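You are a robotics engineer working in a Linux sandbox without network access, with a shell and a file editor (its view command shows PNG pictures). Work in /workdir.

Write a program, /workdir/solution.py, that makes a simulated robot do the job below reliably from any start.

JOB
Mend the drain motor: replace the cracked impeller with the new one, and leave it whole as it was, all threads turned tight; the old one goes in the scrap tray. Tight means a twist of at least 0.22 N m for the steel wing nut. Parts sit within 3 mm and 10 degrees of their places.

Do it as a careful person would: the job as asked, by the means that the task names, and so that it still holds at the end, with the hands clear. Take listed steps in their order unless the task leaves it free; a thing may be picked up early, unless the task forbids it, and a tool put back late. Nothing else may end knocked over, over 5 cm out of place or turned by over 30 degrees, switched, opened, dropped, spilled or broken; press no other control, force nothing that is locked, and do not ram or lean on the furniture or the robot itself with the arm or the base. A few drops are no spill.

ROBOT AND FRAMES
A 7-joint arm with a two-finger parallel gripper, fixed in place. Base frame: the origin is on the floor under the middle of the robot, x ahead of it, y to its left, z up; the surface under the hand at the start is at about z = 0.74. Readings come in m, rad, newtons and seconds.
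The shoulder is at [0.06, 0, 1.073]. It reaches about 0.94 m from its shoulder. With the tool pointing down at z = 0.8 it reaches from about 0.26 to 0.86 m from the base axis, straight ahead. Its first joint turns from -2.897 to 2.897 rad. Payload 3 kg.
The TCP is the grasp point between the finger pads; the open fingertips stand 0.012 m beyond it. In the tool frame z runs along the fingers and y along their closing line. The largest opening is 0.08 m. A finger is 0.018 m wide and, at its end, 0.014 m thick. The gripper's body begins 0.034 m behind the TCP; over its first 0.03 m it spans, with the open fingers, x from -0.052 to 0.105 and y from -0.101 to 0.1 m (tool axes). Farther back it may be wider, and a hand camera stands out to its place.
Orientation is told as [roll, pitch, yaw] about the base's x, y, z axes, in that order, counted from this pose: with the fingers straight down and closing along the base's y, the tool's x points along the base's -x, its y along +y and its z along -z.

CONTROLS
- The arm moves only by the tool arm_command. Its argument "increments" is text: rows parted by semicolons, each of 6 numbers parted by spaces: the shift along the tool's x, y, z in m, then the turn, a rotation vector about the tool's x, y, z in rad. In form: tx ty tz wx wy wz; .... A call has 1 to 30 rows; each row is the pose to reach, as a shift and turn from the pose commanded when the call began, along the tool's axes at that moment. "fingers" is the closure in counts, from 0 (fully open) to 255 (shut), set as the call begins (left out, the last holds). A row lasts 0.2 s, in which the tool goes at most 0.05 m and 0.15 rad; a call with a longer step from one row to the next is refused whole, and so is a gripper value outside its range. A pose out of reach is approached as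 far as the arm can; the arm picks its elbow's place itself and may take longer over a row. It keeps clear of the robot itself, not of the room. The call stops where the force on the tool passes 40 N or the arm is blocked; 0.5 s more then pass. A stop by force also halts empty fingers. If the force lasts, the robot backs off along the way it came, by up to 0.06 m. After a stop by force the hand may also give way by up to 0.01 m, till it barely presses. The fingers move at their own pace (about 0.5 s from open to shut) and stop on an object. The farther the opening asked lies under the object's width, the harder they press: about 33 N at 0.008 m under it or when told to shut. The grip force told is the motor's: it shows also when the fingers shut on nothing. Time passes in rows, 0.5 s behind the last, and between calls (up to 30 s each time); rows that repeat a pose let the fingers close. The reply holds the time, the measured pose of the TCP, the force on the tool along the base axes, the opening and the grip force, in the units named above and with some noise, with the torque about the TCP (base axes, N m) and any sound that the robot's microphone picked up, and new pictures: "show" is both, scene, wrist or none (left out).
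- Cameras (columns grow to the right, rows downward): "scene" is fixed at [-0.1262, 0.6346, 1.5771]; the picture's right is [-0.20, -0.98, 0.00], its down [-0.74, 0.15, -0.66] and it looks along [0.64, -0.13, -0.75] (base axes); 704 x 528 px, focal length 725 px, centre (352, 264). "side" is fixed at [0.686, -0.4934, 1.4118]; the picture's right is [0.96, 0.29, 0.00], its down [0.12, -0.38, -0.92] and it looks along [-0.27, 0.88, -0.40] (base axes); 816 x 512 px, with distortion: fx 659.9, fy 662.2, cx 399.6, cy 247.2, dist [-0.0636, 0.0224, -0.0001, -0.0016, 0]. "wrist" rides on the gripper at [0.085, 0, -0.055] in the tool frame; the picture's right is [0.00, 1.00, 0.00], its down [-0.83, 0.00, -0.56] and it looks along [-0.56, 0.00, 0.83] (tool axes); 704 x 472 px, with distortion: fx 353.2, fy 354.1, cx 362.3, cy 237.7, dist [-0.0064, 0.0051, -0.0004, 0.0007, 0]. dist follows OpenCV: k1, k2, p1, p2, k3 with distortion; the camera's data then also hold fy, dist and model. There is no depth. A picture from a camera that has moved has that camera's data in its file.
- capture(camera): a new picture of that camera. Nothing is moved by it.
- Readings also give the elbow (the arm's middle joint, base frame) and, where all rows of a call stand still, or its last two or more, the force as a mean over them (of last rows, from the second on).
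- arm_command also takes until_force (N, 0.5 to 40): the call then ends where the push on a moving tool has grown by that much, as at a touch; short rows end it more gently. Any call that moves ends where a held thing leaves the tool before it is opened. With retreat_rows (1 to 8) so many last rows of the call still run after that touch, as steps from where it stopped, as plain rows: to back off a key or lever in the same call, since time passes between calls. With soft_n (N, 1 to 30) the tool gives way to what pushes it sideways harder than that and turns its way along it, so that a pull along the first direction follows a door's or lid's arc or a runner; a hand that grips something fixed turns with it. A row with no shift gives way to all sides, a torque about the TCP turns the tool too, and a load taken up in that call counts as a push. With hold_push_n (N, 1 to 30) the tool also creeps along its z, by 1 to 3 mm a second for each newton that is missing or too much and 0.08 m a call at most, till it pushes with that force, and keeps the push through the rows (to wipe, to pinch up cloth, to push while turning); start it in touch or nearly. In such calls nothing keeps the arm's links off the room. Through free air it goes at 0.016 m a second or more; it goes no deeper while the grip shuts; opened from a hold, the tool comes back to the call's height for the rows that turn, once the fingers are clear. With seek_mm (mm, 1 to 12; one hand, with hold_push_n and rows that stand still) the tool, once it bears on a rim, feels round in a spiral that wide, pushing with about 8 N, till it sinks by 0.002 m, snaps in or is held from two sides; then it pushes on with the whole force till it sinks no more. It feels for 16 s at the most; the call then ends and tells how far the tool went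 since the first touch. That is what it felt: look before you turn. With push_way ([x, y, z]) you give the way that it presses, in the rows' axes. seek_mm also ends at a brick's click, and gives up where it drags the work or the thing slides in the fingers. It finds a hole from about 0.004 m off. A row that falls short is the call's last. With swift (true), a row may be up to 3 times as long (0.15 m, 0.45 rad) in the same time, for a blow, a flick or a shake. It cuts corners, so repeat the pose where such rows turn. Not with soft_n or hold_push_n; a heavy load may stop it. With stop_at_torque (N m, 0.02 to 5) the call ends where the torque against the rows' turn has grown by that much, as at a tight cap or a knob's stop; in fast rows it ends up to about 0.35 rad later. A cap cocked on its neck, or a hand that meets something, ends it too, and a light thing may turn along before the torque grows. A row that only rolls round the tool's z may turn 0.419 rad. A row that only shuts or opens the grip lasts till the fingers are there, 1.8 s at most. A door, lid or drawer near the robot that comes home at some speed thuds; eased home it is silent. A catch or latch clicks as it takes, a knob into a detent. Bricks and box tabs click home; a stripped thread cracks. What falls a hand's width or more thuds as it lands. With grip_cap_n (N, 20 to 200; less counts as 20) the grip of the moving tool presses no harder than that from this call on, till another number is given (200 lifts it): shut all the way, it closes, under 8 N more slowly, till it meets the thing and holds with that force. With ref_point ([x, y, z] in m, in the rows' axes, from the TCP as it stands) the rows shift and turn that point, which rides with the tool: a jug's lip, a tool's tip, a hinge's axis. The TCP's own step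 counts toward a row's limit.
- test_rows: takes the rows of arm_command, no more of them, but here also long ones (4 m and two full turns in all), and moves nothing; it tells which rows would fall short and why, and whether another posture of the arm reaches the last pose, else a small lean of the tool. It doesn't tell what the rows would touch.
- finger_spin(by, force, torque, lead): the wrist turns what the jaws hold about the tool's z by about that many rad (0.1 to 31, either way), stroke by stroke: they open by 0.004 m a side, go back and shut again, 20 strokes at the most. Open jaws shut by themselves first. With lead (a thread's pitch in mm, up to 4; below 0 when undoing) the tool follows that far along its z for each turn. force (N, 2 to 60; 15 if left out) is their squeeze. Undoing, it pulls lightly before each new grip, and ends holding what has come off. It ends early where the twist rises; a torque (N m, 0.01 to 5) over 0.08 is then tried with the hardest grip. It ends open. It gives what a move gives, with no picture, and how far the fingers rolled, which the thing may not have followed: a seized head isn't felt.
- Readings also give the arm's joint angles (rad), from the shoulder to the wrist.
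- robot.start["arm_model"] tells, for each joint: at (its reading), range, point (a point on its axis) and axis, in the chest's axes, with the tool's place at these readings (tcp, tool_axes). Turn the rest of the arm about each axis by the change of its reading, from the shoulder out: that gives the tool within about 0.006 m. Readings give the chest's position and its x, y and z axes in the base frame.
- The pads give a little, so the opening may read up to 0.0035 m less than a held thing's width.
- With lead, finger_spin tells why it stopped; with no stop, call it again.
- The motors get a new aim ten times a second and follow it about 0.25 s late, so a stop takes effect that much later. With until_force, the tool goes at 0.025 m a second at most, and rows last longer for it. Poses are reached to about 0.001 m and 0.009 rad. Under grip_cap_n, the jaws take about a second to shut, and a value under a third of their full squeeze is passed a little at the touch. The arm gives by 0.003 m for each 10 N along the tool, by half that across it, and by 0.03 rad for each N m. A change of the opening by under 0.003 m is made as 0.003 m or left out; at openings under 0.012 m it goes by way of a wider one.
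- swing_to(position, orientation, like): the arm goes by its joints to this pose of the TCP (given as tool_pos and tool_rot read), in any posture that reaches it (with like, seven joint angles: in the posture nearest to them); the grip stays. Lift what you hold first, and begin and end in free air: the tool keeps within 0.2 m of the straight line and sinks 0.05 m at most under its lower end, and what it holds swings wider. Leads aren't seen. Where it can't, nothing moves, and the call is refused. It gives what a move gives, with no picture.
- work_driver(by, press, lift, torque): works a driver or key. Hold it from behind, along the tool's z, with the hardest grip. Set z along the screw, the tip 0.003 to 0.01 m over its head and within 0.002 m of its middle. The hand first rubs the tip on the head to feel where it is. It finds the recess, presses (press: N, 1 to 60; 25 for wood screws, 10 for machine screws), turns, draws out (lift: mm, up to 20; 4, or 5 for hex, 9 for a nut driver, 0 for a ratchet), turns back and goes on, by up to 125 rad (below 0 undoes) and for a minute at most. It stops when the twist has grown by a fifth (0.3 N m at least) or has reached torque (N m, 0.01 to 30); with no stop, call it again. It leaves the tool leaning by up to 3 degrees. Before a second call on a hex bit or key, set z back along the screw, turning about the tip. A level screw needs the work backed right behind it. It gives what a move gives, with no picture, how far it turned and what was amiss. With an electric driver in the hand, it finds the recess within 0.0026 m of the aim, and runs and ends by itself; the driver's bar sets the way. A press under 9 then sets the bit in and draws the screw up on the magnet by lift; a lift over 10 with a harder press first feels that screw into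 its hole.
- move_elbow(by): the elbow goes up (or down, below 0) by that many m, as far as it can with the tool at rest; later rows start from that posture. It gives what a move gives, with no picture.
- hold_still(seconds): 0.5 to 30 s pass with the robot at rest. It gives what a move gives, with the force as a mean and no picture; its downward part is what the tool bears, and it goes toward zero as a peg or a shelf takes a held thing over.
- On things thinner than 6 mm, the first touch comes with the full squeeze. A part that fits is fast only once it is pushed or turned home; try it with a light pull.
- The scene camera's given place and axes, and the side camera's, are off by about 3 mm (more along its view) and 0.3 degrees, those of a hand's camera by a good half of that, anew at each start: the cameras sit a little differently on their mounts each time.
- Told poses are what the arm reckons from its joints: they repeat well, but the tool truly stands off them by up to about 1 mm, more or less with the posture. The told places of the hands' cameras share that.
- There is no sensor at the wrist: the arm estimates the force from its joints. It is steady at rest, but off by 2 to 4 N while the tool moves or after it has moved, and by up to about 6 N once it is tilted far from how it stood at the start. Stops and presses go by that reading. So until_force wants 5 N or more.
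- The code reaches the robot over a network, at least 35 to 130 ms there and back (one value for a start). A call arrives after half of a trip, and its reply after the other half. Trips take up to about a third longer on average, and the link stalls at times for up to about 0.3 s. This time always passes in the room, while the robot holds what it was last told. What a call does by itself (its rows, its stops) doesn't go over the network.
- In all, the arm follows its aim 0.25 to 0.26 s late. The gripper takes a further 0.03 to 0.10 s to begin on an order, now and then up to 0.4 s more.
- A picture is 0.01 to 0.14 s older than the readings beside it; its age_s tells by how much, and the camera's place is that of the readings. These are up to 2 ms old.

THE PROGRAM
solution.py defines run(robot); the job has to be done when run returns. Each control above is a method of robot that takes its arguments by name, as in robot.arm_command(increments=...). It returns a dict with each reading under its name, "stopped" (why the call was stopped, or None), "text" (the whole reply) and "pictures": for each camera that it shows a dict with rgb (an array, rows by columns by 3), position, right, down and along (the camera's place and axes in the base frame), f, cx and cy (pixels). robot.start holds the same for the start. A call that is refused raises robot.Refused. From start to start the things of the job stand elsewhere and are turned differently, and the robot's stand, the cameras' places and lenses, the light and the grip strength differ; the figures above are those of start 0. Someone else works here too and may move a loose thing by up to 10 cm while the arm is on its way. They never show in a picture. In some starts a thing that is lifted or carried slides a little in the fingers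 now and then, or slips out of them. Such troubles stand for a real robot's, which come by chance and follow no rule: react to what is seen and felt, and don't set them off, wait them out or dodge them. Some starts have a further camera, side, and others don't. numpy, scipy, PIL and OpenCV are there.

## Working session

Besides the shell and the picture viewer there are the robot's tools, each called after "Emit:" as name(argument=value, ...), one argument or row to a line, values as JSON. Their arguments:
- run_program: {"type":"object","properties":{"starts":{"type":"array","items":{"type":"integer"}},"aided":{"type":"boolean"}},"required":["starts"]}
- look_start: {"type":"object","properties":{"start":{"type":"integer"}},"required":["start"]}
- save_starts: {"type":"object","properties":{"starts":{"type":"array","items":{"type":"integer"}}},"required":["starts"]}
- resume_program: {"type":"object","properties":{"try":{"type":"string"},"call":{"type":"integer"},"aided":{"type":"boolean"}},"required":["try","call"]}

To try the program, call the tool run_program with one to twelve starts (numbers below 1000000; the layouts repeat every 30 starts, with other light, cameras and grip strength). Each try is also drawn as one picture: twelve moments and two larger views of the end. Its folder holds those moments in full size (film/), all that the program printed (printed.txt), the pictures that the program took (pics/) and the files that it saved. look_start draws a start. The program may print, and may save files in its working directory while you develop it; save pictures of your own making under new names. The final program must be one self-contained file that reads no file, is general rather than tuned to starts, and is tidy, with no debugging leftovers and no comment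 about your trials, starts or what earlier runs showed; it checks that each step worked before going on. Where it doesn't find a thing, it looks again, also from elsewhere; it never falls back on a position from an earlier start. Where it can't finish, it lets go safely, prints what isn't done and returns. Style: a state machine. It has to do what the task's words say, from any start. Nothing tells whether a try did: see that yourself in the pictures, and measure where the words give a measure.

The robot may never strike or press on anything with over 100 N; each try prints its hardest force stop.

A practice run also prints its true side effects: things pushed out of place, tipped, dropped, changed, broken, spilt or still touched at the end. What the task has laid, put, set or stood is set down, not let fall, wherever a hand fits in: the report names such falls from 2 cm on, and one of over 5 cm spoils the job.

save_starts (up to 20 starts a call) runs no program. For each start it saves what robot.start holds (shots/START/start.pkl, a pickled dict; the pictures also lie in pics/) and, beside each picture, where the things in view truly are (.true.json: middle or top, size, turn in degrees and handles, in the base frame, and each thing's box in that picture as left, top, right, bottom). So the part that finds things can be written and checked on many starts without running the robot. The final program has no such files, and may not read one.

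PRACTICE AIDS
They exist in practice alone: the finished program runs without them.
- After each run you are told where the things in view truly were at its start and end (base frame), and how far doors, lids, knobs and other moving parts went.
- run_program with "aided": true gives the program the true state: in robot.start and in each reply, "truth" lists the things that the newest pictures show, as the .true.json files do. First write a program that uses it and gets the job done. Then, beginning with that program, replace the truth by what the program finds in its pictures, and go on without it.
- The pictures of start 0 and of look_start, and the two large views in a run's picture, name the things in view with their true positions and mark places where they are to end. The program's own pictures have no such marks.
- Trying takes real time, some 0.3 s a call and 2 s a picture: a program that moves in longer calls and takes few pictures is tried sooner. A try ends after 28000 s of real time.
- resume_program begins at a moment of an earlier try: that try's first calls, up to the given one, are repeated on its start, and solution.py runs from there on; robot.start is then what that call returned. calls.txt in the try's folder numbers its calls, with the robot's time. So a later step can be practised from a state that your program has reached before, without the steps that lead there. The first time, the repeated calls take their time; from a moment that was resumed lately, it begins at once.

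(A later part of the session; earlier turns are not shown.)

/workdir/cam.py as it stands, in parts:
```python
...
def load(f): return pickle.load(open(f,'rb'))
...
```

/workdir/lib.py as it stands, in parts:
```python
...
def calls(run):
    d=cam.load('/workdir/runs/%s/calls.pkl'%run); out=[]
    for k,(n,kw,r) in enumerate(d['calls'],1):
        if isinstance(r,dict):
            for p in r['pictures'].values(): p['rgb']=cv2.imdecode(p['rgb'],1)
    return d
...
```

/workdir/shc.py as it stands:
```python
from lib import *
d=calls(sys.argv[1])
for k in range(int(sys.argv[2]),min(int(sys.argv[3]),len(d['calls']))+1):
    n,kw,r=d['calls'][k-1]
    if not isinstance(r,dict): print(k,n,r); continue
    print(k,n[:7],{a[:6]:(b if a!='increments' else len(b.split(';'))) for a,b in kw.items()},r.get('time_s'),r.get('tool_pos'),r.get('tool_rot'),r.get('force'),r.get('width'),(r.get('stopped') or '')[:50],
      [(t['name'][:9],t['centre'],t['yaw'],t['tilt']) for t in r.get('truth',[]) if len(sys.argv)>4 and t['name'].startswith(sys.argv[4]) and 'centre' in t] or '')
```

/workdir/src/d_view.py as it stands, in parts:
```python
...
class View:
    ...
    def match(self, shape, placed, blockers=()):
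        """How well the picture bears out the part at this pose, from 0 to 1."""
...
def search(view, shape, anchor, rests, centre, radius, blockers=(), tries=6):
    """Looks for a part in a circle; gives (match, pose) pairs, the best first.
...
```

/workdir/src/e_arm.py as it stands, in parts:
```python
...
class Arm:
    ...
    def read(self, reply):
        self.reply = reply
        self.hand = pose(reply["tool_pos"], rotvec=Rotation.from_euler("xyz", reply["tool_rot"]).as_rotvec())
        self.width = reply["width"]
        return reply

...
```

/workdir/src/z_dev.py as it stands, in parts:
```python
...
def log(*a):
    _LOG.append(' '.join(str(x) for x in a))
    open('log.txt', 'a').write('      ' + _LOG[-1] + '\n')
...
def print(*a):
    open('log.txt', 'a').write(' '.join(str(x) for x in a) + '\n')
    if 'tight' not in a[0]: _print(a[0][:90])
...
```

```bash
cd /workdir && cat > sumr.py <<'E'
import sys,glob,re
pat=sys.argv[2] if len(sys.argv)>2 else 'Trouble|SLID|heard|sound|mended|Not done|found|tight'
for d in sorted(glob.glob('runs/%s_start*'%sys.argv[1]),key=lambda d:int(d.split('start')[1])):
    print('==',d[5:]); st=''
    try: L=open(d+'/log.txt').read().split('\n')
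    except OSError: continue
    for l in L:
        if re.match(r' *\d+\.\d s ',l): st=l.strip()
        elif re.search(pat,l) and ' pic ' not in l: print('  ',st[:48],'|',l.strip()[:150])
E
python3 sumr.py 017
```

```text
== 017_start14
   475.1 s  lift left wing nut #249 | Trouble: the left wing nut is not in the fingers.
   482.9 s  search left wing nut #254 | found left wing nut BENCH [0.142  0.5712 0.7505] 0.0 ('truth', [0.141, 0.573, 0.75], 0)
   789.3 s  tighten left wing nut #428 | The left wing nut is tight, with 0.81 N m.
   847.5 s  fit right wing nut #477 | hold right wing nut 0.76 [-0.7  0.4 -1.8] [-0. -0.  0.] 0.0131 SLID
   1000.9 s  tighten right wing nut #535 | The right wing nut is tight, with 0.72 N m.
   1030.4 s  inspect  #563 | The drain motor is mended.
== 017_start15
   48.6 s  search left wing nut #11 | found left wing nut STUD [0.2208 0.6634 0.8726] 0.0 ('truth', [0.221, 0.663, 0.872], 0)
   690.7 s  tighten left wing nut #320 | The left wing nut is tight, with 0.48 N m.
   886.5 s  tighten right wing nut #413 | The right wing nut is tight, with 0.55 N m.
   952.5 s  inspect  #478 | The drain motor is mended.
== 017_start16
   161.7 s  lift left wing nut #79 | hold left wing nut 0.7 [-0.7  0.  -4.1] [-0.   -0.01  0.01] 0.013 SLID
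   614.9 s  tighten left wing nut #310 | The left wing nut is tight, with 0.68 N m.
   844.8 s  tighten right wing nut #437 | The right wing nut is tight, with 0.52 N m.
   868.1 s  inspect  #460 | The drain motor is mended.
== 017_start17
   637.1 s  tighten left wing nut #318 | The left wing nut is tight, with 0.57 N m.
   828.1 s  tighten right wing nut #414 | The right wing nut is tight, with 0.54 N m.
   867.0 s  inspect  #453 | The drain motor is mended.
== 017_start18
   635.5 s  tighten left wing nut #311 | The left wing nut is tight, with 0.57 N m.
   838.9 s  tighten right wing nut #408 | The right wing nut is tight, with 0.69 N m.
   869.0 s  inspect  #436 | The drain motor is mended.
== 017_start19
   642.0 s  tighten left wing nut #313 | The left wing nut is tight, with 0.90 N m.
   842.9 s  tighten right wing nut #420 | The right wing nut is tight, with 0.82 N m.
   881.9 s  inspect  #458 | The drain motor is mended.
== 017_start20
   374.6 s  lift cover #187 | hold cover 0.79 [-0.2  0.1  2.2] [-0.01 -0.   -0.  ] 0.0267 SLID
   416.8 s  lift cracked impeller #204 | hold cracked impeller 0.72 [0.6 0.1 2. ] [-0.   -0.09 -0.01] 0.0149 SLID
   508.6 s  lift new impeller #245 | hold new impeller 0.74 [-1.2  0.   1.8] [ 0.   -0.11  0.  ] 0.0145 SLID
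   512.5 s  fit new impeller #248 | hold new impeller 0.7 [-1.8  0.2  0.4] [-0.   -0.08 -0.  ] 0.0145 SLID
   512.5 s  fit new impeller #248 | Trouble: the new impeller does not go on.
   563.9 s  lift new impeller #272 | hold new impeller 0.7 [-0.6  0.2  1.9] [-0.   -0.08 -0.01] 0.0149 SLID
   783.7 s  tighten left wing nut #373 | The left wing nut is tight, with 0.68 N m.
   973.4 s  tighten right wing nut #470 | The right wing nut is tight, with 0.70 N m.
   1005.9 s  inspect  #503 | The drain motor is mended.
== 017_start21
   171.9 s  park left wing nut #81 | hold left wing nut 0.65 [ 0.4 -0.1 -7.9] [ 0.   -0.   -0.01] 0.0055 SLID
   390.6 s  search cracked impeller #201 | found scrap tray BENCH [0.3203 0.411  0.753 ] 0.0 ('truth', [0.32, 0.411, 0.754], 0)
   441.9 s  search new impeller #222 | found new impeller BENCH [0.3858 0.5929 0.754 ] 0.0 ('truth', [0.386, 0.593, 0.754], 0)
   821.5 s  tighten left wing nut #364 | The left wing nut is tight, with 0.73 N m.
   1049.5 s  tighten right wing nut #476 | The right wing nut is tight, with 0.70 N m.
   1090.1 s  inspect  #514 | The drain motor is mended.
== 017_start22
   294.3 s  park right wing nut #160 | #161 heard: thud
   294.3 s  park right wing nut #160 | Trouble: the hand did not arrive (stopped in row 5: the held thing left the tool; the commanded pose is now the measured one).
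   300.7 s  search right wing nut #163 | found right wing nut ASTRAY [0.2926 0.5821 0.7475] 89.0 ('truth', [0.292, 0.581, 0.747], 90)
   375.2 s  search right wing nut #188 | found right wing nut ASTRAY [0.1973 0.5422 0.7475] 89.0 ('truth', [0.197, 0.542, 0.747], 90)
   584.7 s  fit new impeller #280 | hold new impeller 0.75 [ 0.3 -0.2 -2.1] [-0.   -0.07  0.01] 0.0147 SLID
   999.2 s  tighten left wing nut #576 | The left wing nut is tight, with 1.07 N m.
   1336.5 s  tighten right wing nut #814 | The right wing nut is tight, with 0.66 N m.
   1388.8 s  inspect  #867 | The drain motor is mended.
== 017_start23
   451.7 s  lift new impeller #214 | hold new impeller 0.54 [-2.2  0.1 -4. ] [ 0.    0.05 -0.01] 0.0145 SLID
   711.7 s  tighten left wing nut #333 | The left wing nut is tight, with 0.79 N m.
   930.0 s  tighten right wing nut #444 | The right wing nut is tight, with 0.73 N m.
   963.4 s  inspect  #477 | The drain motor is mended.
== 017_start24
   54.2 s  search left wing nut #13 | found left wing nut STUD [0.2555 0.5577 0.8725] 0.0 ('truth', [0.256, 0.557, 0.872], 0)
   430.0 s  park cover #197 | Trouble: the hand did not arrive (stopped in row 21: the held thing left the tool; the commanded pose is now the measured one).
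   444.2 s  search cover #200 | found cover BENCH [0.3848 0.2945 0.775 ] 0.0 ('truth', [0.37, 0.29, 0.775], 0)
   503.2 s  scrap cracked impeller #216 | hold cracked impeller 0.73 [ 0.  -0.6 -7.4] [ 0.    0.02 -0.  ] 0.0146 SLID
   659.0 s  lift left wing nut #296 | Trouble: the left wing nut is not in the fingers.
   666.7 s  search left wing nut #301 | found left wing nut BENCH [0.1764 0.6379 0.7505] 0.0 ('truth', [0.177, 0.637, 0.75], 0)
   884.9 s  tighten left wing nut #378 | The left wing nut is tight, with 0.52 N m.
   1089.3 s  tighten right wing nut #475 | The right wing nut is tight, with 0.65 N m.
   1119.7 s  inspect  #503 | The drain motor is mended.
== 017_start28
   176.5 s  park left wing nut #85 | #86 heard: thud
   176.5 s  park left wing nut #85 | Trouble: the hand did not arrive (stopped in row 12: the held thing left the tool; the commanded pose is now the measured one).
   187.1 s  search left wing nut #88 | found left wing nut ASTRAY [0.1836 0.4657 0.7473] 90.0 ('truth', [0.184, 0.467, 0.747], 90)
   245.6 s  grasp left wing nut #101 | Trouble: the hand did not arrive (None).
   252.8 s  search left wing nut #105 | found left wing nut ASTRAY [0.184  0.466  0.7474] 90.0 ('truth', [0.184, 0.467, 0.747], 90)
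   312.2 s  lift left wing nut #119 | hold left wing nut 0.42 [-0.2 -0.1 -4.3] [0.  0.1 0. ] 0.0126 SLID
   316.4 s  park left wing nut #122 | hold left wing nut 0.5 [ 1.1  0.  -4.9] [0.  0.1 0. ] 0.0122 SLID
   335.0 s  search left wing nut #129 | found left wing nut ASTRAY [0.2227 0.5931 0.7474] 89.0 ('truth', [0.223, 0.594, 0.747], 90)
   408.7 s  lift left wing nut #143 | hold left wing nut 0.46 [-2.9 -0.  -8.4] [ 0.    0.02 -0.07] 0.0088 SLID
   412.8 s  park left wing nut #146 | Trouble: the hand did not arrive (None).
   421.1 s  park left wing nut #149 | hold left wing nut 0.32 [ 12.2  -0.  -10.8] [-0.    0.01 -0.02] 0.0088 SLID
   421.1 s  park left wing nut #149 | Trouble: the left wing nut did not come to stand.
   439.4 s  park left wing nut #156 | hold left wing nut 0.32 [ 6.8 -0.  -6. ] [ 0.   -0.01  0.02] 0.0088 SLID
   439.4 s  park left wing nut #156 | Trouble: the left wing nut did not come to stand.
   454.9 s  park left wing nut #163 | hold left wing nut 0.27 [ 9.3  0.  -7.6] [ 0.    0.01 -0.03] 0.0088 SLID
   454.9 s  park left wing nut #163 | Trouble: the left wing nut did not come to stand.
   468.1 s  park left wing nut #170 | hold left wing nut 0.29 [ 9.1 -0.  -7.9] [-0.    0.    0.02] 0.0088 SLID
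   468.1 s  park left wing nut #170 | Trouble: the left wing nut did not come to stand.
   482.9 s  park left wing nut #177 | hold left wing nut 0.32 [ 2.9 -0.  -3.2] [-0.    0.01 -0.01] 0.0088 SLID
   482.9 s  park left wing nut #177 | Trouble: the left wing nut did not come to stand.
   499.0 s  park left wing nut #184 | hold left wing nut 0.29 [ 4.2  0.  -4.8] [-0.    0.02 -0.02] 0.0088 SLID
   499.0 s  park left wing nut #184 | hold left wing nut 0.32 [ 0.8  0.  -2. ] [-0.    0.03 -0.  ] 0.0088 SLID
   499.0 s  park left wing nut #184 | Trouble: the left wing nut did not come to stand.
   513.3 s  park left wing nut #191 | hold left wing nut 0.32 [ 4.7 -0.  -3.7] [ 0.    0.01 -0.03] 0.0088 SLID
   513.3 s  park left wing nut #191 | Trouble: the left wing nut did not come to stand.
   549.3 s  search left wing nut #206 | found left wing nut ASTRAY [0.1218 0.4582 0.7473] 91.0 ('truth', [0.121, 0.459, 0.747], 90)
   632.4 s  park left wing nut #223 | hold left wing nut 0.8 [ 2.8 -0.3 -2.7] [ 0.    0.05 -0.01] 0.0367 SLID
   793.4 s  park right wing nut #314 | hold right wing nut 0.76 [-0.8 -0.  -2. ] [ 0. -0.  0.] 0.0129 SLID
   866.1 s  lift cracked impeller #347 | Trouble: the cracked impeller is not in the fingers.
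   872.6 s  search cracked impeller #351 | found cracked impeller ASTRAY [0.5383 0.4492 0.7573] 124.0 ('truth', [0.332, 0.481, 0.84], 0)
   924.9 s  search cracked impeller #361 | found cracked impeller PUMP [0.3323 0.4808 0.84  ] 0.0 ('truth', [0.332, 0.481, 0.84], 0)
   982.8 s  lift cracked impeller #375 | hold cracked impeller 0.83 [ 0.7 -0.3 -1.9] [ 0.   -0.01 -0.  ] 0.0146 SLID
   1025.3 s  park new impeller #399 | hold new impeller 0.67 [ 2.3  0.2 -1.9] [ 0.   -0.02 -0.12] 0.0197 SLID
   1284.9 s  tighten left wing nut #513 | The left wing nut is tight, with 0.61 N m.
   1345.7 s  fit right wing nut #563 | hold right wing nut 0.75 [ 2.  -0.1 -1.1] [-0.   -0.01  0.  ] 0.0133 SLID
   1494.4 s  tighten right wing nut #620 | The right wing nut is tight, with 0.64 N m.
   1529.4 s  inspect  #653 | The drain motor is mended.
```

```bash
cd /workdir && awk '/176.5 s/,/700\.[0-9] s/' runs/017_start28/log.txt | grep -v ' pic' | grep -v cand | head -150 | cut -c1-170
```

```text
 176.5 s  choose left wing nut #85
 176.5 s  park left wing nut #85
      grip new impeller room 13.8 awk 1.3 w 20 [143.   5.]
      #86 stop: stopped in row 12: the held thing left the tool; the commanded pose is now the measured one
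      #86 heard: thud
Trouble: the hand did not arrive (stopped in row 12: the held thing left the tool; the commanded pose is now the measured one).
 182.8 s  recover left wing nut #86
 187.1 s  choose left wing nut #88
 187.1 s  search left wing nut #88
      search left wing nut 0.63
      found left wing nut ASTRAY [0.1836 0.4657 0.7473] 90.0 ('truth', [0.184, 0.467, 0.747], 90)
 198.9 s  choose left wing nut #94
 198.9 s  approach left wing nut #94
      grip left wing nut room 14.3 awk 11.71 w 37 [-150.   48.]
      sight left wing nut [0.66] [0.  0.6] -0.1
      grip left wing nut room 14.2 awk 11.7 w 37 [-150.   48.]
      sight left wing nut [0.61] [-0.2  0.6] 1.1
 245.6 s  grasp left wing nut #101
Trouble: the hand did not arrive (None).
 249.6 s  recover left wing nut #104
 252.8 s  choose left wing nut #105
 252.8 s  search left wing nut #105
      search left wing nut 0.64
      found left wing nut ASTRAY [0.184  0.466  0.7474] 90.0 ('truth', [0.184, 0.467, 0.747], 90)
 267.4 s  choose left wing nut #111
 267.4 s  approach left wing nut #111
      grip left wing nut room 12.8 awk 12.16 w 34 [ 15. -22.]
      sight left wing nut [0.72] [-1.4 -1.8] 0.4
      grip left wing nut room 15.0 awk 12.18 w 34 [ 15. -22.]
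      sight left wing nut [0.7] [-0.7 -1.4] 0.6
 305.4 s  grasp left wing nut #115
 312.2 s  lift left wing nut #119
      hold left wing nut 0.42 [-0.2 -0.1 -4.3] [0.  0.1 0. ] 0.0126 SLID
 316.4 s  choose left wing nut #122
 316.4 s  park left wing nut #122
      grip new impeller room 13.8 awk 1.3 w 20 [143.   5.]
      hold left wing nut 0.5 [ 1.1  0.  -4.9] [0.  0.1 0. ] 0.0122 SLID
      #126 stop: stopped in row 10: the force on the tool changed by as much as was asked; the commanded pose now lies on the r
      down True 1.1 57.0
 334.1 s  confirm left wing nut #128
      sight left wing nut [0.54, 0.54] [15.1  1.8] -30.3
 335.0 s  choose left wing nut #129
 335.0 s  search left wing nut #129
      search left wing nut 0.65
      found left wing nut ASTRAY [0.2227 0.5931 0.7474] 89.0 ('truth', [0.223, 0.594, 0.747], 90)
 363.7 s  choose left wing nut #135
 363.7 s  approach left wing nut #135
      grip left wing nut room 6.5 awk 11.25 w 38 [120. -10.]
      sight left wing nut [0.63] [1.3 0.1] 0.9
      grip left wing nut room 7.7 awk 11.21 w 38 [120. -10.]
      sight left wing nut [0.68] [ 0.8 -0.5] 0.8
 401.9 s  grasp left wing nut #139
 408.7 s  lift left wing nut #143
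      hold left wing nut 0.46 [-2.9 -0.  -8.4] [ 0.    0.02 -0.07] 0.0088 SLID
 412.8 s  choose left wing nut #146
 412.8 s  park left wing nut #146
      grip new impeller room 13.8 awk 1.3 w 20 [143.   5.]
Trouble: the hand did not arrive (None).
 419.2 s  recover left wing nut #147
 421.1 s  park left wing nut #149
      grip new impeller room 13.8 awk 1.3 w 20 [143.   5.]
      hold left wing nut 0.38 [-1.4 -0.1  1.7] [0. 0. 0.] 0.0088 
      #153 stop: stopped in row 9: the force on the tool changed by as much as was asked; the commanded pose now lies on the ro
      down True 8.8 39.0
      hold left wing nut 0.32 [ 12.2  -0.  -10.8] [-0.    0.01 -0.02] 0.0088 SLID
Trouble: the left wing nut did not come to stand.
 435.7 s  recover left wing nut #154
 439.4 s  park left wing nut #156
      grip new impeller room 13.8 awk 1.3 w 20 [143.   5.]
      hold left wing nut 0.34 [ 0.  -0.   0.3] [0.   0.01 0.02] 0.0088 
      #160 stop: stopped in row 9: the force on the tool changed by as much as was asked; the commanded pose now lies on the ro
      down True 8.1 39.0
      hold left wing nut 0.32 [ 6.8 -0.  -6. ] [ 0.   -0.01  0.02] 0.0088 SLID
Trouble: the left wing nut did not come to stand.
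 451.2 s  recover left wing nut #161
 454.9 s  park left wing nut #163
      grip new impeller room 13.8 awk 1.3 w 20 [143.   5.]
      hold left wing nut 0.31 [ 0.2  0.  -0. ] [-0.    0.   -0.04] 0.0088 
      #167 stop: stopped in row 9: the force on the tool changed by as much as was asked; the commanded pose now lies on the ro
      down True 8.1 39.0
      hold left wing nut 0.27 [ 9.3  0.  -7.6] [ 0.    0.01 -0.03] 0.0088 SLID
Trouble: the left wing nut did not come to stand.
 464.4 s  recover left wing nut #168
 468.1 s  park left wing nut #170
      grip new impeller room 13.8 awk 1.3 w 20 [143.   5.]
      hold left wing nut 0.31 [-0.2  0.1 -0.2] [-0.    0.   -0.06] 0.0088 
      #174 stop: stopped in row 9: the force on the tool changed by as much as was asked; the commanded pose now lies on the ro
      down True 7.6 39.0
      hold left wing nut 0.29 [ 9.1 -0.  -7.9] [-0.    0.    0.02] 0.0088 SLID
Trouble: the left wing nut did not come to stand.
 479.1 s  recover left wing nut #175
 482.9 s  park left wing nut #177
      grip new impeller room 13.8 awk 1.3 w 20 [143.   5.]
      hold left wing nut 0.33 [-0.4  0.1 -0.9] [-0.    0.   -0.05] 0.0088 
      #181 stop: stopped in row 9: the force on the tool changed by as much as was asked; the commanded pose now lies on the ro
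      down True 7.0 39.0
      hold left wing nut 0.32 [ 2.9 -0.  -3.2] [-0.    0.01 -0.01] 0.0088 SLID
Trouble: the left wing nut did not come to stand.
 495.3 s  recover left wing nut #182
 499.0 s  park left wing nut #184
      grip new impeller room 13.8 awk 1.3 w 20 [143.   5.]
      hold left wing nut 0.29 [ 4.2  0.  -4.8] [-0.    0.02 -0.02] 0.0088 SLID
      #188 stop: stopped in row 9: the force on the tool changed by as much as was asked; the commanded pose now lies on the ro
      down True 6.8 39.0
      hold left wing nut 0.32 [ 0.8  0.  -2. ] [-0.    0.03 -0.  ] 0.0088 SLID
Trouble: the left wing nut did not come to stand.
 509.4 s  recover left wing nut #189
 513.3 s  park left wing nut #191
      grip new impeller room 13.8 awk 1.3 w 20 [143.   5.]
      hold left wing nut 0.25 [-0.6  0.  -0.9] [-0.    0.02 -0.01] 0.0088 
      #196 stop: stopped in row 9: the force on the tool changed by as much as was asked; the commanded pose now lies on the ro
      down True 6.9 39.0
      hold left wing nut 0.32 [ 4.7 -0.  -3.7] [ 0.    0.01 -0.03] 0.0088 SLID
Trouble: the left wing nut did not come to stand.
 530.3 s  recover left wing nut #197
 534.1 s  park left wing nut #199
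      grip new impeller room 13.8 awk 1.3 w 20 [143.   5.]
      hold left wing nut 0.37 [0.5 0.  0.1] [-0.    0.05  0.05] 0.0088 
      #203 stop: stopped in row 10: the force on the tool changed by as much as was asked; the commanded pose now lies on the r
      down True 5.7 40.0
 548.5 s  confirm left wing nut #205
      sight left wing nut [0.4, 0.55] [-100.2  -86.4] 12.6
 549.3 s  choose left wing nut #206
 549.3 s  search left wing nut #206
      search left wing nut 0.65
      found left wing nut ASTRAY [0.1218 0.4582 0.7473] 91.0 ('truth', [0.121, 0.459, 0.747], 90)
 582.5 s  choose left wing nut #212
 582.5 s  approach left wing nut #212
      grip left wing nut room 30.0 awk 4.3 w 38 [ 53. -10.]
      sight left wing nut [0.64] [ 0.2 -1. ] -0.4
      grip left wing nut room 30.0 awk 4.3 w 38 [ 53. -10.]
      sight left wing nut [0.74] [-0.1 -0.6] -0.3
 621.2 s  grasp left wing nut #216
 628.4 s  lift left wing nut #220
      hold left wing nut 0.82 [ 0.9 -0.2 -1.5] [ 0.    0.04 -0.  ] 0.0367 
 632.4 s  choose left wing nut #223
 632.4 s  park left wing nut #223
      grip new impeller room 13.8 awk 1.3 w 20 [143.   5.]
      hold left wing nut 0.8 [ 2.8 -0.3 -2.7] [ 0.    0.05 -0.01] 0.0367 SLID
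      #227 stop: stopped in row 10: the force on the tool changed by as much as was asked; the commanded pose now lies on the r
      down True -2.1 33.0
 648.0 s  confirm left wing nut #229
      sight left wing nut [0.75] [0.  8.2] 0.1
 648.8 s  choose left wing nut #230
 648.8 s  approach right wing nut #230
      grip right wing nut room 14.8 awk 0 w 14 [90. -0.]
      sight right wing nut [0.73] [ 0.1 -1.2] 0.4
      grip right wing nut room 14.8 awk 0 w 14 [90. -0.]
      sight right wing nut [0.8] [ 0.6 -1.1] -0.3
 657.9 s  grasp right wing nut #234
```

View /workdir/runs/017_start28/film.png

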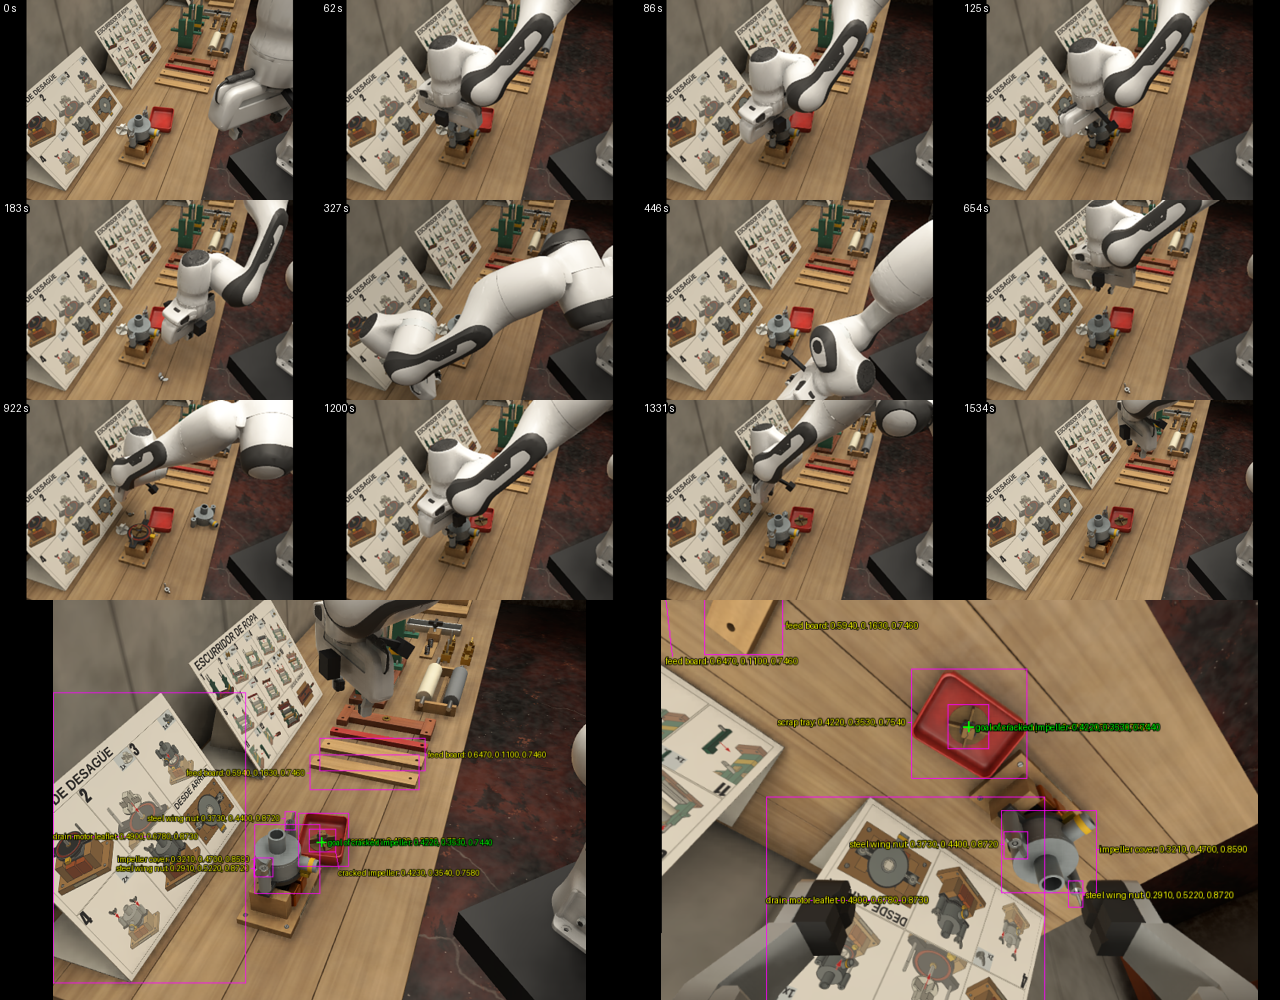

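```bash
cd /workdir && python3 shc.py 017_start28 101 105 | cut -c1-220; python3 shc.py 017_start28 146 148 | cut -c1-220; python3 - <<'E'
import cam,numpy as np
d=cam.load('runs/017_start28/calls.pkl')
print(d['start']['arm_model']['range'])
for k in (100,101,102,103,104,124,125,126,147,148,150,225,226):
    n,kw,r=d['calls'][k-1]; print(k,n,r['joint angles'],r['elbow'],r['text'][:0])
print(d['calls'][103][2]['text'])
print(d['calls'][146][2]['text'])
print(d['start']['arm_model'])
E
awk '/^ 8[56][0-9]\.[0-9] s/,/^1060\.[0-9] s/' runs/017_start28/log.txt | grep -v ' pic' | head -90 | cut -c1-170
```

```text
101 arm_com {'increm': 1, 'show': 'wrist'} 245.6 [0.1792, 0.4377, 0.7807] [-0.005, 0.836, -1.838] [-0.1, -1.6, 0.2] 0.0534  
102 arm_com {'increm': 2} 247.6 [0.1795, 0.4377, 0.7807] [-0.005, 0.836, -1.821] [0.2, -1.6, -0.2] 0.0534  
103 arm_com {'increm': 9, 'until_': 8} 248.6 [0.1807, 0.4414, 0.7785] [-0.005, 0.836, -1.821] [-0.2, -2.2, -0.1] 0.0534  
104 arm_com {'increm': 2} 249.6 [0.1806, 0.4415, 0.7785] [-0.005, 0.836, -1.821] [-0.1, -1.9, -0.4] 0.0534  
105 arm_com {'increm': 13, 'until_': 15} 252.8 [0.1712, 0.4053, 0.8119] [-0.005, 0.836, -1.821] [0.0, -1.6, 0.1] 0.0534  
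146 arm_com {'increm': 1, 'show': 'wrist'} 412.8 [0.2329, 0.5881, 0.7915] [0.002, -0.175, 2.892] [-0.9, -1.0, 2.4] 0.0088  
147 arm_com {'increm': 11} 419.2 [0.2077, 0.5947, 0.7962] [-0.009, 0.537, 3.065] [2.3, -1.4, 0.6] 0.0088  
148 arm_com {'increm': 2, 'until_': 14} 420.2 [0.2075, 0.5949, 0.802] [-0.007, 0.537, 3.065] [2.7, -1.7, 0.0] 0.0088  
[[-2.86234, 2.86234], [-1.72788, 1.72788], [-2.86234, 2.86234], [0.10472, 3.03687], [-2.86234, 2.86234], [-0.57596, 3.12414], [-3.64774, 2.07694]]
100 move_elbow [-0.377, 1.384, 1.07, 2.616, -2.859, 0.852, -1.648] [0.3821, -0.0488, 1.093] 
101 arm_command [-0.377, 1.384, 1.07, 2.616, -2.859, 0.852, -1.648] [0.3821, -0.0488, 1.093] 
102 arm_command [-0.377, 1.379, 1.068, 2.611, -2.857, 0.829, -1.656] [0.3819, -0.049, 1.094] 
103 arm_command [-0.387, 1.424, 1.063, 2.599, -2.855, 0.84, -1.703] [0.3818, -0.0541, 1.079] 
104 arm_command [-0.387, 1.424, 1.063, 2.599, -2.855, 0.84, -1.703] [0.3818, -0.0541, 1.079] 
124 arm_command [-1.372, -1.063, 2.478, 1.304, 0.529, 1.504, -0.267] [0.0489, 0.312, 1.1699] 
125 arm_command [-1.372, -1.063, 2.478, 1.304, 0.529, 1.504, -0.267] [0.0489, 0.312, 1.1699] 
126 arm_command [-1.351, -1.143, 2.436, 1.278, 0.6, 1.492, -0.288] [0.0442, 0.318, 1.147] 
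147 arm_command [-0.873, -0.93, 2.285, 1.981, 0.236, 0.532, -1.637] [-0.0761, 0.2591, 1.2192] 
148 arm_command [-0.878, -0.908, 2.286, 1.984, 0.204, 0.538, -1.621] [-0.072, 0.2571, 1.2251] 
150 arm_command [-0.784, -0.559, 2.084, 2.677, -1.045, 0.417, -0.504] [-0.0321, 0.1931, 1.32] 
225 arm_command [-1.084, -0.887, 2.447, 1.754, 0.34, 1.541, -0.414] [-0.0271, 0.2769, 1.224] 
226 arm_command [-1.084, -0.89, 2.447, 1.751, 0.34, 1.541, -0.414] [-0.027, 0.2768, 1.223] 
time_s: 249.6
tool_pos: [0.1806, 0.4415, 0.7785]
tool_rot: [-0.005, 0.836, -1.821]
force: [-0.1, -1.9, -0.4]
mean force: [-0.14, -1.9, -0.26]
wrist_torque: [0.05, -0.09, 0.14]
width: 0.0534
finger_force: 0.1
joint angles: [-0.387, 1.424, 1.063, 2.599, -2.855, 0.84, -1.703]
elbow: [0.3818, -0.0541, 1.079]
joints allow a turn about the tool's z of: [4.014, -1.92]
chest position: [0.0, 0.0, 1.0729]
chest axes: [[1.0, 0.0, 0.0], [0.0, 1.0, 0.0], [0.0, 0.0, 1.0]]
time_s: 419.2
tool_pos: [0.2077, 0.5947, 0.7962]
tool_rot: [-0.009, 0.537, 3.065]
force: [2.3, -1.4, 0.6]
wrist_torque: [-0.02, 0.05, 0.0]
width: 0.0088
finger_force: 32.2
joint angles: [-0.873, -0.93, 2.285, 1.981, 0.236, 0.532, -1.637]
elbow: [-0.0761, 0.2591, 1.2192]
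out of reach, approached as far as the arm can: row 8 (row 8: the arm would meet the robot's body; short by 0.003 m and 0.105 rad)
joints allow a turn about the tool's z of: [0.0, -2.443]
chest position: [0.0, 0.0, 1.0729]
chest axes: [[1.0, 0.0001, 0.0], [-0.0001, 1.0, 0.0], [0.0, 0.0, 1.0]]
{'at': [1.28282, -0.53145, 0.45693, 2.30418, 0.23143, 1.32872, 1.62543], 'range': [[-2.86234, 2.86234], [-1.72788, 1.72788], [-2.86234, 2.86234], [0.10472, 3.03687], [-2.86234, 2.86234], [-0.57596, 3.12414], [-3.64774, 2.07694]], 'point': [[0.06, 0.0, 0.0], [0.06, 0.0, 0.0], [0.0145, -0.1535, 0.2724], [-0.0023, -0.082, 0.3099], [-0.0433, 0.3083, 0.2961], [-0.0433, 0.3083, 0.2961], [-0.0482, 0.3963, 0.1891]], 'axis': [[0.0, 0.0, 1.0], [-0.9588, 0.284, 0.0], [-0.1439, -0.4859, 0.8621], [-0.9685, -0.1098, -0.2236], [-0.0547, 0.9694, -0.2391], [-0.9984, -0.0566, -0.001], [0.001, 0.0007, -1.0]], 'slides': [False, False, False, False, False, False, False], 'tcp': [-0.0481, 0.3964, 0.0891], 'tool_axes': [[-1.0, -0.0019, -0.001], [-0.0019, 1.0, 0.0007], [0.001, 0.0007, -1.0]]}
 850.9 s  confirm cover #338
      sight cover [0.82] [-1.1 -0.2] -0.0
 851.7 s  choose cover #339
 851.7 s  approach cracked impeller #339
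      grip cracked impeller room 15.8 awk 0 w 15 [ 0. -0.]
      sight cracked impeller [0.79] [-0.6 -0.9] 0.1
      grip cracked impeller room 15.8 awk 0 w 15 [ 0. -0.]
      sight cracked impeller [0.74] [-0.8 -1.3] -0.2
 859.7 s  grasp cracked impeller #343
 866.1 s  lift cracked impeller #347
      #348 stop: stopped in row 6: the held thing left the tool; the commanded pose is now the measured one
Trouble: the cracked impeller is not in the fingers.
 868.4 s  recover cracked impeller #349
 872.6 s  choose cracked impeller #351
 872.6 s  search cracked impeller #351
        cand 0.56 0.34 [0.241 0.539 0.752] 174.0
        cand 0.5 0.36 [0.24  0.538 0.749] 177.0
        cand 0.5 0.36 [0.24  0.538 0.749] 177.0
        cand 0.48 0.38 [0.316 0.483 0.837] 176.0
        cand 0.43 0.39 [0.321 0.478 0.84 ] 176.0
        cand 0.42 0.36 [0.32  0.477 0.84 ] 174.0
        cand 0.63 0.61 [0.51  0.477 0.739] 124.0
        cand 0.59 0.63 [0.538 0.449 0.739] 124.0
        cand 0.56 0.42 [0.326 0.398 0.763] 96.0
        cand 0.55 0.36 [0.33  0.472 0.836] 150.0
        cand 0.48 0.38 [0.333 0.47  0.838] 174.0
        cand 0.46 0.39 [0.333 0.472 0.839] 169.0
        cand 0.51 0.35 [0.224 0.478 0.75 ] 142.0
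        cand 0.45 0.52 [0.375 0.308 0.755] 129.0
        cand 0.43 0.5 [0.306 0.377 0.754] 129.0
        cand 0.48 0.35 [0.349 0.491 0.84 ] 178.0
        cand 0.45 0.35 [0.339 0.488 0.842] 173.0
        cand 0.45 0.35 [0.339 0.488 0.842] 173.0
      search cracked impeller 0.63
      found cracked impeller ASTRAY [0.5383 0.4492 0.7573] 124.0 ('truth', [0.332, 0.481, 0.84], 0)
 885.1 s  choose cracked impeller #357
 885.1 s  approach cracked impeller #357
      grip cracked impeller room 13.8 awk 6.75 w 52 [ -2. -15.]
      sight cracked impeller [0.39] [  3.3 -15.3] -11.7
 924.9 s  choose cracked impeller #361
 924.9 s  search cracked impeller #361
        cand 0.56 0.45 [0.699 0.465 0.747] 127.0
        cand 0.34 0.51 [0.549 0.437 0.762] 100.0
        cand 0.34 0.51 [0.683 0.304 0.762] 100.0
        cand 0.63 0.3 [0.414 0.483 0.758] 98.0
        cand 0.6 0.43 [0.352 0.514 0.762] 91.0
        cand 0.57 0.47 [0.401 0.464 0.767] 89.0
        cand 0.62 0.64 [0.332 0.48  0.838] 1.0
        cand 0.42 0.35 [0.355 0.46  0.837] 175.0
        cand 0.42 0.35 [0.355 0.46  0.837] 175.0
        cand 0.53 0.38 [0.41  0.506 0.755] 123.0
        cand 0.49 0.32 [0.37  0.511 0.751] 121.0
        cand 0.46 0.49 [0.603 0.265 0.757] 128.0
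        cand 0.64 0.64 [0.332 0.48  0.838] 1.0
        cand 0.64 0.64 [0.332 0.48  0.838] 1.0
        cand 0.57 0.39 [0.373 0.491 0.898] 87.0
      search cracked impeller 0.64
      found cracked impeller PUMP [0.3323 0.4808 0.84  ] 0.0 ('truth', [0.332, 0.481, 0.84], 0)
 940.0 s  choose cracked impeller #367
 940.0 s  approach cracked impeller #367
      grip cracked impeller room 15.8 awk 0 w 15 [-180.   -0.]
      sight cracked impeller [0.75] [0.5 0.1] 0.1
      grip cracked impeller room 15.8 awk 0 w 15 [-180.   -0.]
      sight cracked impeller [0.73] [0.6 0.8] 0.0
 976.4 s  grasp cracked impeller #371
 982.8 s  lift cracked impeller #375
      hold cracked impeller 0.83 [ 0.7 -0.3 -1.9] [ 0.   -0.01 -0.  ] 0.0146 SLID
 985.6 s  choose cracked impeller #377
 985.6 s  scrap cracked impeller #377
      hold cracked impeller 0.73 [ 0.9  0.1 -0.9] [-0.    0.03  0.01] 0.0146 
      sight scrap tray [0.9] [1.1 0.8] -0.4
      hold cracked impeller 0.79 [-0.4 -0.2  0.7] [0.   0.02 0.01] 0.0146 
      sight scrap tray [0.86] [0.8 0.1] -0.0
      #385 stop: stopped in row 13: the force on the tool changed by as much as was asked; the commanded pose now lies on the r
      down True -1.3 0.0
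1002.7 s  confirm cracked impeller #387
      sight cracked impeller [0.78] [ 0.5 -0.5] 0.3
      sight scrap tray [0.93] [-0.5 -3.1] 0.3
1003.5 s  choose cracked impeller #388
1003.5 s  approach new impeller #388
      grip new impeller room 12.3 awk 1.3 w 20 [137.   5.]
      sight new impeller [0.73] [ 0.8 -0.7] -0.2
      grip new impeller room 12.0 awk 1.3 w 20 [137.   5.]
      sight new impeller [0.73] [0.6 0.1] -0.1
1015.0 s  grasp new impeller #392
1021.3 s  lift new impeller #396
      hold new impeller 0.68 [ 1.7  0.2 -1.2] [ 0.   -0.04 -0.01] 0.0201 
1025.3 s  choose new impeller #399
1025.3 s  park new impeller #399
      grip left wing nut room 25.5 awk 0 w 14 [135.  -0.]
```

```bash
cd /workdir && echo 21; awk '/^ 171.9 s/,/^ 2[3-9][0-9]\.[0-9] s/' runs/017_start21/log.txt | grep -v ' pic' | grep -v cand | head -30 | cut -c1-170; grep -n 'stop:' runs/017_start21/log.txt | grep -v 'changed by as much' | cut -c1-200;  awk '/^ 3[6-9][0-9]\.[0-9] s/,/^ 4[7-9][0-9]\.[0-9] s/' runs/017_start21/log.txt | grep -v ' pic' | grep -v cand | head -50 | cut -c1-170; echo 20; awk '/^ 49[0-9]\.[0-9] s/,/^ 5[89][0-9]\.[0-9] s/' runs/017_start20/log.txt | grep -v ' pic' | grep -v cand | head -60 | cut -c1-170; echo 15; grep -v ' pic' runs/017_start15/log.txt | head -22 | cut -c1-170;  echo 24; grep -v ' pic' runs/017_start24/log.txt | head -18 | cut -c1-170
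```

```text
21
 171.9 s  choose left wing nut #81
 171.9 s  park left wing nut #81
      grip new impeller room 12.8 awk 0 w 15 [90. -0.]
      hold left wing nut 0.74 [0.8 0.4 0.2] [-0.   -0.01  0.01] 0.0133 
      #85 stop: stopped in row 9: the force on the tool passed its limit at 40 N (the readings are from after the stop); the c
      down True 8.3 0.0
      hold left wing nut 0.65 [ 0.4 -0.1 -7.9] [ 0.   -0.   -0.01] 0.0055 SLID
 184.3 s  confirm left wing nut #88
      sight left wing nut [0.66] [-0.6 -0.6] 1.1
 185.1 s  choose left wing nut #89
 185.1 s  approach right wing nut #89
      grip right wing nut room 14.8 awk 0 w 14 [90. -0.]
      sight right wing nut [0.73] [-0.   0.3] -0.6
      grip right wing nut room 14.8 awk 0 w 14 [89. -0.]
      sight right wing nut [0.8] [-0.   0.3] 0.1
 193.2 s  grasp right wing nut #93
 199.8 s  unscrew right wing nut #97
      turn 1.14 False -0.18 [1.2, 4.4, 0.6] 0.0133 0.2
      pull 0.0
      turn 3.14 False -0.18 [2.6, 3.7, -1.6] 0.0133 0.7
      pull 0.0
      turn 3.14 False -0.01 [2.1, 2.6, -0.7] 0.0133 1.2
      pull 0.0
      turn 3.14 False -0.03 [3.8, -0.7, 0.7] 0.0133 1.7
      pull 0.0
      turn 3.14 False -0.02 [2.0, 3.8, -0.7] 0.0133 2.2
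      pull 0.0
      turn 3.14 False -0.2 [1.9, 3.2, -0.2] 0.0133 2.7
      pull 0.0
      turn 3.14 False -0.11 [2.6, 4.1, -0.7] 0.0133 3.2
56:      #85 stop: stopped in row 9: the force on the tool passed its limit at 40 N (the readings are from after the stop); the c
367:      #364 stop: stopped in row 11: the torque grew by the amount asked; the commanded pose is now the measured one
425:      #476 stop: stopped in row 8: the torque grew by the amount asked; the commanded pose is now the measured one
 361.3 s  confirm cover #184
      sight cover [0.85] [-0.   0.4] -0.0
 362.1 s  choose cover #185
 362.1 s  approach cracked impeller #185
      grip cracked impeller room 15.8 awk 0 w 15 [ 0. -0.]
      sight cracked impeller [0.81] [-0.   0.1] 0.1
      grip cracked impeller room 15.8 awk 0 w 15 [ 0. -0.]
      sight cracked impeller [0.78] [0.1 0.1] 0.0
 370.9 s  grasp cracked impeller #189
 377.4 s  lift cracked impeller #193
      hold cracked impeller 0.75 [ 0.4 -0.1  0.2] [ 0.   -0.08 -0.  ] 0.0147 
 380.3 s  choose cracked impeller #195
 380.3 s  scrap cracked impeller #195
      hold cracked impeller 0.76 [ 0.5  0.2 -0.2] [-0.   -0.04 -0.  ] 0.0147 
      sight scrap tray [0.77] [ 1.9 -0.8] 0.2
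      hold cracked impeller 0.73 [-0.2 -0.1 -0.1] [-0.   -0.02 -0.01] 0.0147 
      sight scrap tray [0.42, 0.43] [-22.  -24.3] 2.8
 390.6 s  choose cracked impeller #201
 390.6 s  search cracked impeller #201
      search scrap tray 0.88
      found scrap tray BENCH [0.3203 0.411  0.753 ] 0.0 ('truth', [0.32, 0.411, 0.754], 0)
 407.8 s  choose cracked impeller #207
 407.8 s  scrap cracked impeller #207
      hold cracked impeller 0.82 [ 1.1 -0.1  0.1] [ 0.    0.01 -0.01] 0.0147 
      sight scrap tray [0.77] [-1.4 -0.6] -0.1
      hold cracked impeller 0.79 [ 0.3 -0.1  0.3] [ 0.    0.02 -0.01] 0.0147 
      sight scrap tray [0.74] [ 0.9 -0.4] 0.3
      #215 stop: stopped in row 14: the force on the tool changed by as much as was asked; the commanded pose now lies on the r
      down True 0.3 0.0
 430.3 s  confirm cracked impeller #217
      sight cracked impeller [0.76] [-0.4 -0.4] -0.0
      sight scrap tray [0.84] [-0.8  0.5] -0.1
 431.1 s  choose cracked impeller #218
 431.1 s  approach new impeller #218
      grip new impeller room 12.8 awk 0 w 15 [90. -0.]
      sight new impeller [0.85] [-0.3  0.1] 0.2
      grip new impeller room 13.0 awk 0 w 15 [90. -0.]
      sight new impeller [0.21] [52.7 78.8] 30.9
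 441.9 s  choose new impeller #222
 441.9 s  search new impeller #222
      search new impeller 0.45
      search new impeller 0.78
      found new impeller BENCH [0.3858 0.5929 0.754 ] 0.0 ('truth', [0.386, 0.593, 0.754], 0)
 500.4 s  choose new impeller #234
 500.4 s  approach new impeller #234
      grip new impeller room 13.9 awk 1 w 20 [21. -0.]
      sight new impeller [0.83] [-0.3 -0.2] 0.0
      grip new impeller room 13.8 awk 1 w 20 [21. -0.]
      sight new impeller [0.81] [ 0.1 -0.1] -0.3
 540.1 s  grasp new impeller #238
20
 491.5 s  confirm new impeller #236
      sight new impeller [0.89] [ 0.1 -0.6] -5.1
 492.3 s  choose new impeller #237
 492.3 s  approach new impeller #237
      grip new impeller room 30.0 awk 0 w 15 [-59.  -0.]
      sight new impeller [0.76] [ 1.2 -0.5] -0.5
      grip new impeller room 30.0 awk 0 w 15 [-60.  -0.]
      sight new impeller [0.78] [0.3 0.4] 0.1
 502.4 s  grasp new impeller #241
 508.6 s  lift new impeller #245
      hold new impeller 0.74 [-1.2  0.   1.8] [ 0.   -0.11  0.  ] 0.0145 SLID
 512.5 s  choose new impeller #248
 512.5 s  fit new impeller #248
      hold new impeller 0.72 [-1.5  0.2 -1.4] [ 0.    0.03 -0.01] 0.0145 
      #253 stop: stopped in row 7: the force on the tool changed by as much as was asked; the commanded pose now lies on the ro
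      fit 3.1 [1.2 0.6]
      hold new impeller 0.7 [-1.8  0.2  0.4] [-0.   -0.08 -0.  ] 0.0145 SLID
      fit 3.1 [-0.7  0.6]
      #255 stop: stopped in row 5: it sank and bears again, or is held from two sides; the commanded pose is now the measured o
      fit 3.0 [-0.6  1.4]
      #256 stop: stopped in row 2: the force on the tool changed by as much as was asked; the commanded pose now lies on the ro
      fit 3.0 [-0.6  1.4]
Trouble: the new impeller does not go on.
 536.1 s  recover new impeller #256
 537.8 s  park new impeller #257
      grip left wing nut room 20.7 awk 0 w 14 [-90.  -0.]
      grip right wing nut room 18.9 awk 0 w 14 [-75.  -0.]
      grip cover room 30.0 awk 0.0 w 27 [-15.  -0.]
      hold new impeller 0.75 [ 0.8  0.1 -0.1] [-0.   -0.09 -0.  ] 0.0145 
      #261 stop: stopped in row 11: the force on the tool changed by as much as was asked; the commanded pose now lies on the r
      down True 2.5 0.0
 550.4 s  confirm new impeller #263
      sight new impeller [0.75] [ 0.6 -0.4] -0.3
 551.1 s  choose new impeller #264
 551.1 s  approach new impeller #264
      grip new impeller room 30.0 awk 0 w 15 [-91.  -0.]
      sight new impeller [0.76] [0.2 0.2] -0.0
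      grip new impeller room 30.0 awk 0 w 15 [-91.  -0.]
      sight new impeller [0.77] [ 0.4 -0. ] 0.1
 557.5 s  grasp new impeller #268
 563.9 s  lift new impeller #272
      hold new impeller 0.7 [-0.6  0.2  1.9] [-0.   -0.08 -0.01] 0.0149 SLID
 567.7 s  choose new impeller #275
 567.7 s  fit new impeller #275
      hold new impeller 0.73 [-1.6  0.2  0.2] [ 0.   -0.08 -0.  ] 0.0149 
      #280 stop: stopped in row 3: the force on the tool changed by as much as was asked; the commanded pose now lies on the ro
      fit 18.6 [ 0.3 -0.7]
      hold new impeller 0.73 [-1.8  0.2  0.1] [ 0.   -0.07  0.  ] 0.0149 
      fit 18.7 [ 0.3 -0.7]
      #282 stop: stopped in row 5: it sank and bears again, or is held from two sides; the commanded pose is now the measured o
      fit 0.5 [-0.   1.2]
      fit 0.5 [-0.   1.2]
 585.1 s  confirm new impeller #284
15
   0.0 s  find_pump  #0
   8.6 s  calibrate  #3
      pump [0.2618 0.6224] 44.93 [-1.2 -0.9  0.1]
  22.5 s  map_bench  #9
      leaflets [(array([0.174, 0.037]), np.float64(0.0)), (array([ 0.171, -0.521]), np.float64(0.0))]
      map scrap tray 0.9
      map new impeller 0.66
  22.5 s  choose  #9
  22.5 s  approach left wing nut #9
      grip left wing nut room 14.8 awk 0 w 14 [90. -0.]
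      sight left wing nut [0.52] [ 4.1 -0.9] 6.7
  48.6 s  choose left wing nut #11
  48.6 s  search left wing nut #11
        cand 0.6 0.36 [0.219 0.689 0.742] 9.0
        cand 0.44 0.34 [0.198 0.667 0.743] 11.0
        cand 0.42 0.22 [0.429 0.619 0.751] 5.0
        cand 0.68 0.67 [0.221 0.663 0.873] 1.0
        cand 0.67 0.67 [0.221 0.663 0.873] 1.0
        cand 0.59 0.5 [0.302 0.592 0.882] 4.0
        cand 0.49 0.35 [0.153 0.752 0.742] 17.0
        cand 0.47 0.32 [0.166 0.748 0.758] 7.0
        cand 0.46 0.28 [0.181 0.708 0.745] 12.0
24
   0.0 s  find_pump  #0
   9.8 s  calibrate  #3
      pump [0.2964 0.5165] 44.81 [-0.6  0.4 -1. ]
  24.2 s  map_bench  #9
      leaflets [(array([0.177, 0.016]), np.float64(-1.0)), (array([ 0.171, -0.533]), np.float64(0.0))]
      map scrap tray 0.89
      map new impeller 0.79
  24.2 s  choose  #9
  24.2 s  approach left wing nut #9
      grip left wing nut room 14.8 awk 0 w 14 [90. -0.]
      sight left wing nut [0.66] [-0.1 -0.3] 1.4
      grip left wing nut room 14.8 awk 0 w 14 [91. -0.]
      sight left wing nut [0.52] [ 5.1 -7.3] -7.6
  54.2 s  choose left wing nut #13
  54.2 s  search left wing nut #13
        cand 0.59 0.32 [0.466 0.497 0.744] 118.0
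        cand 0.53 0.22 [0.45  0.499 0.746] 119.0
        cand 0.48 0.24 [0.425 0.494 0.752] 85.0
```

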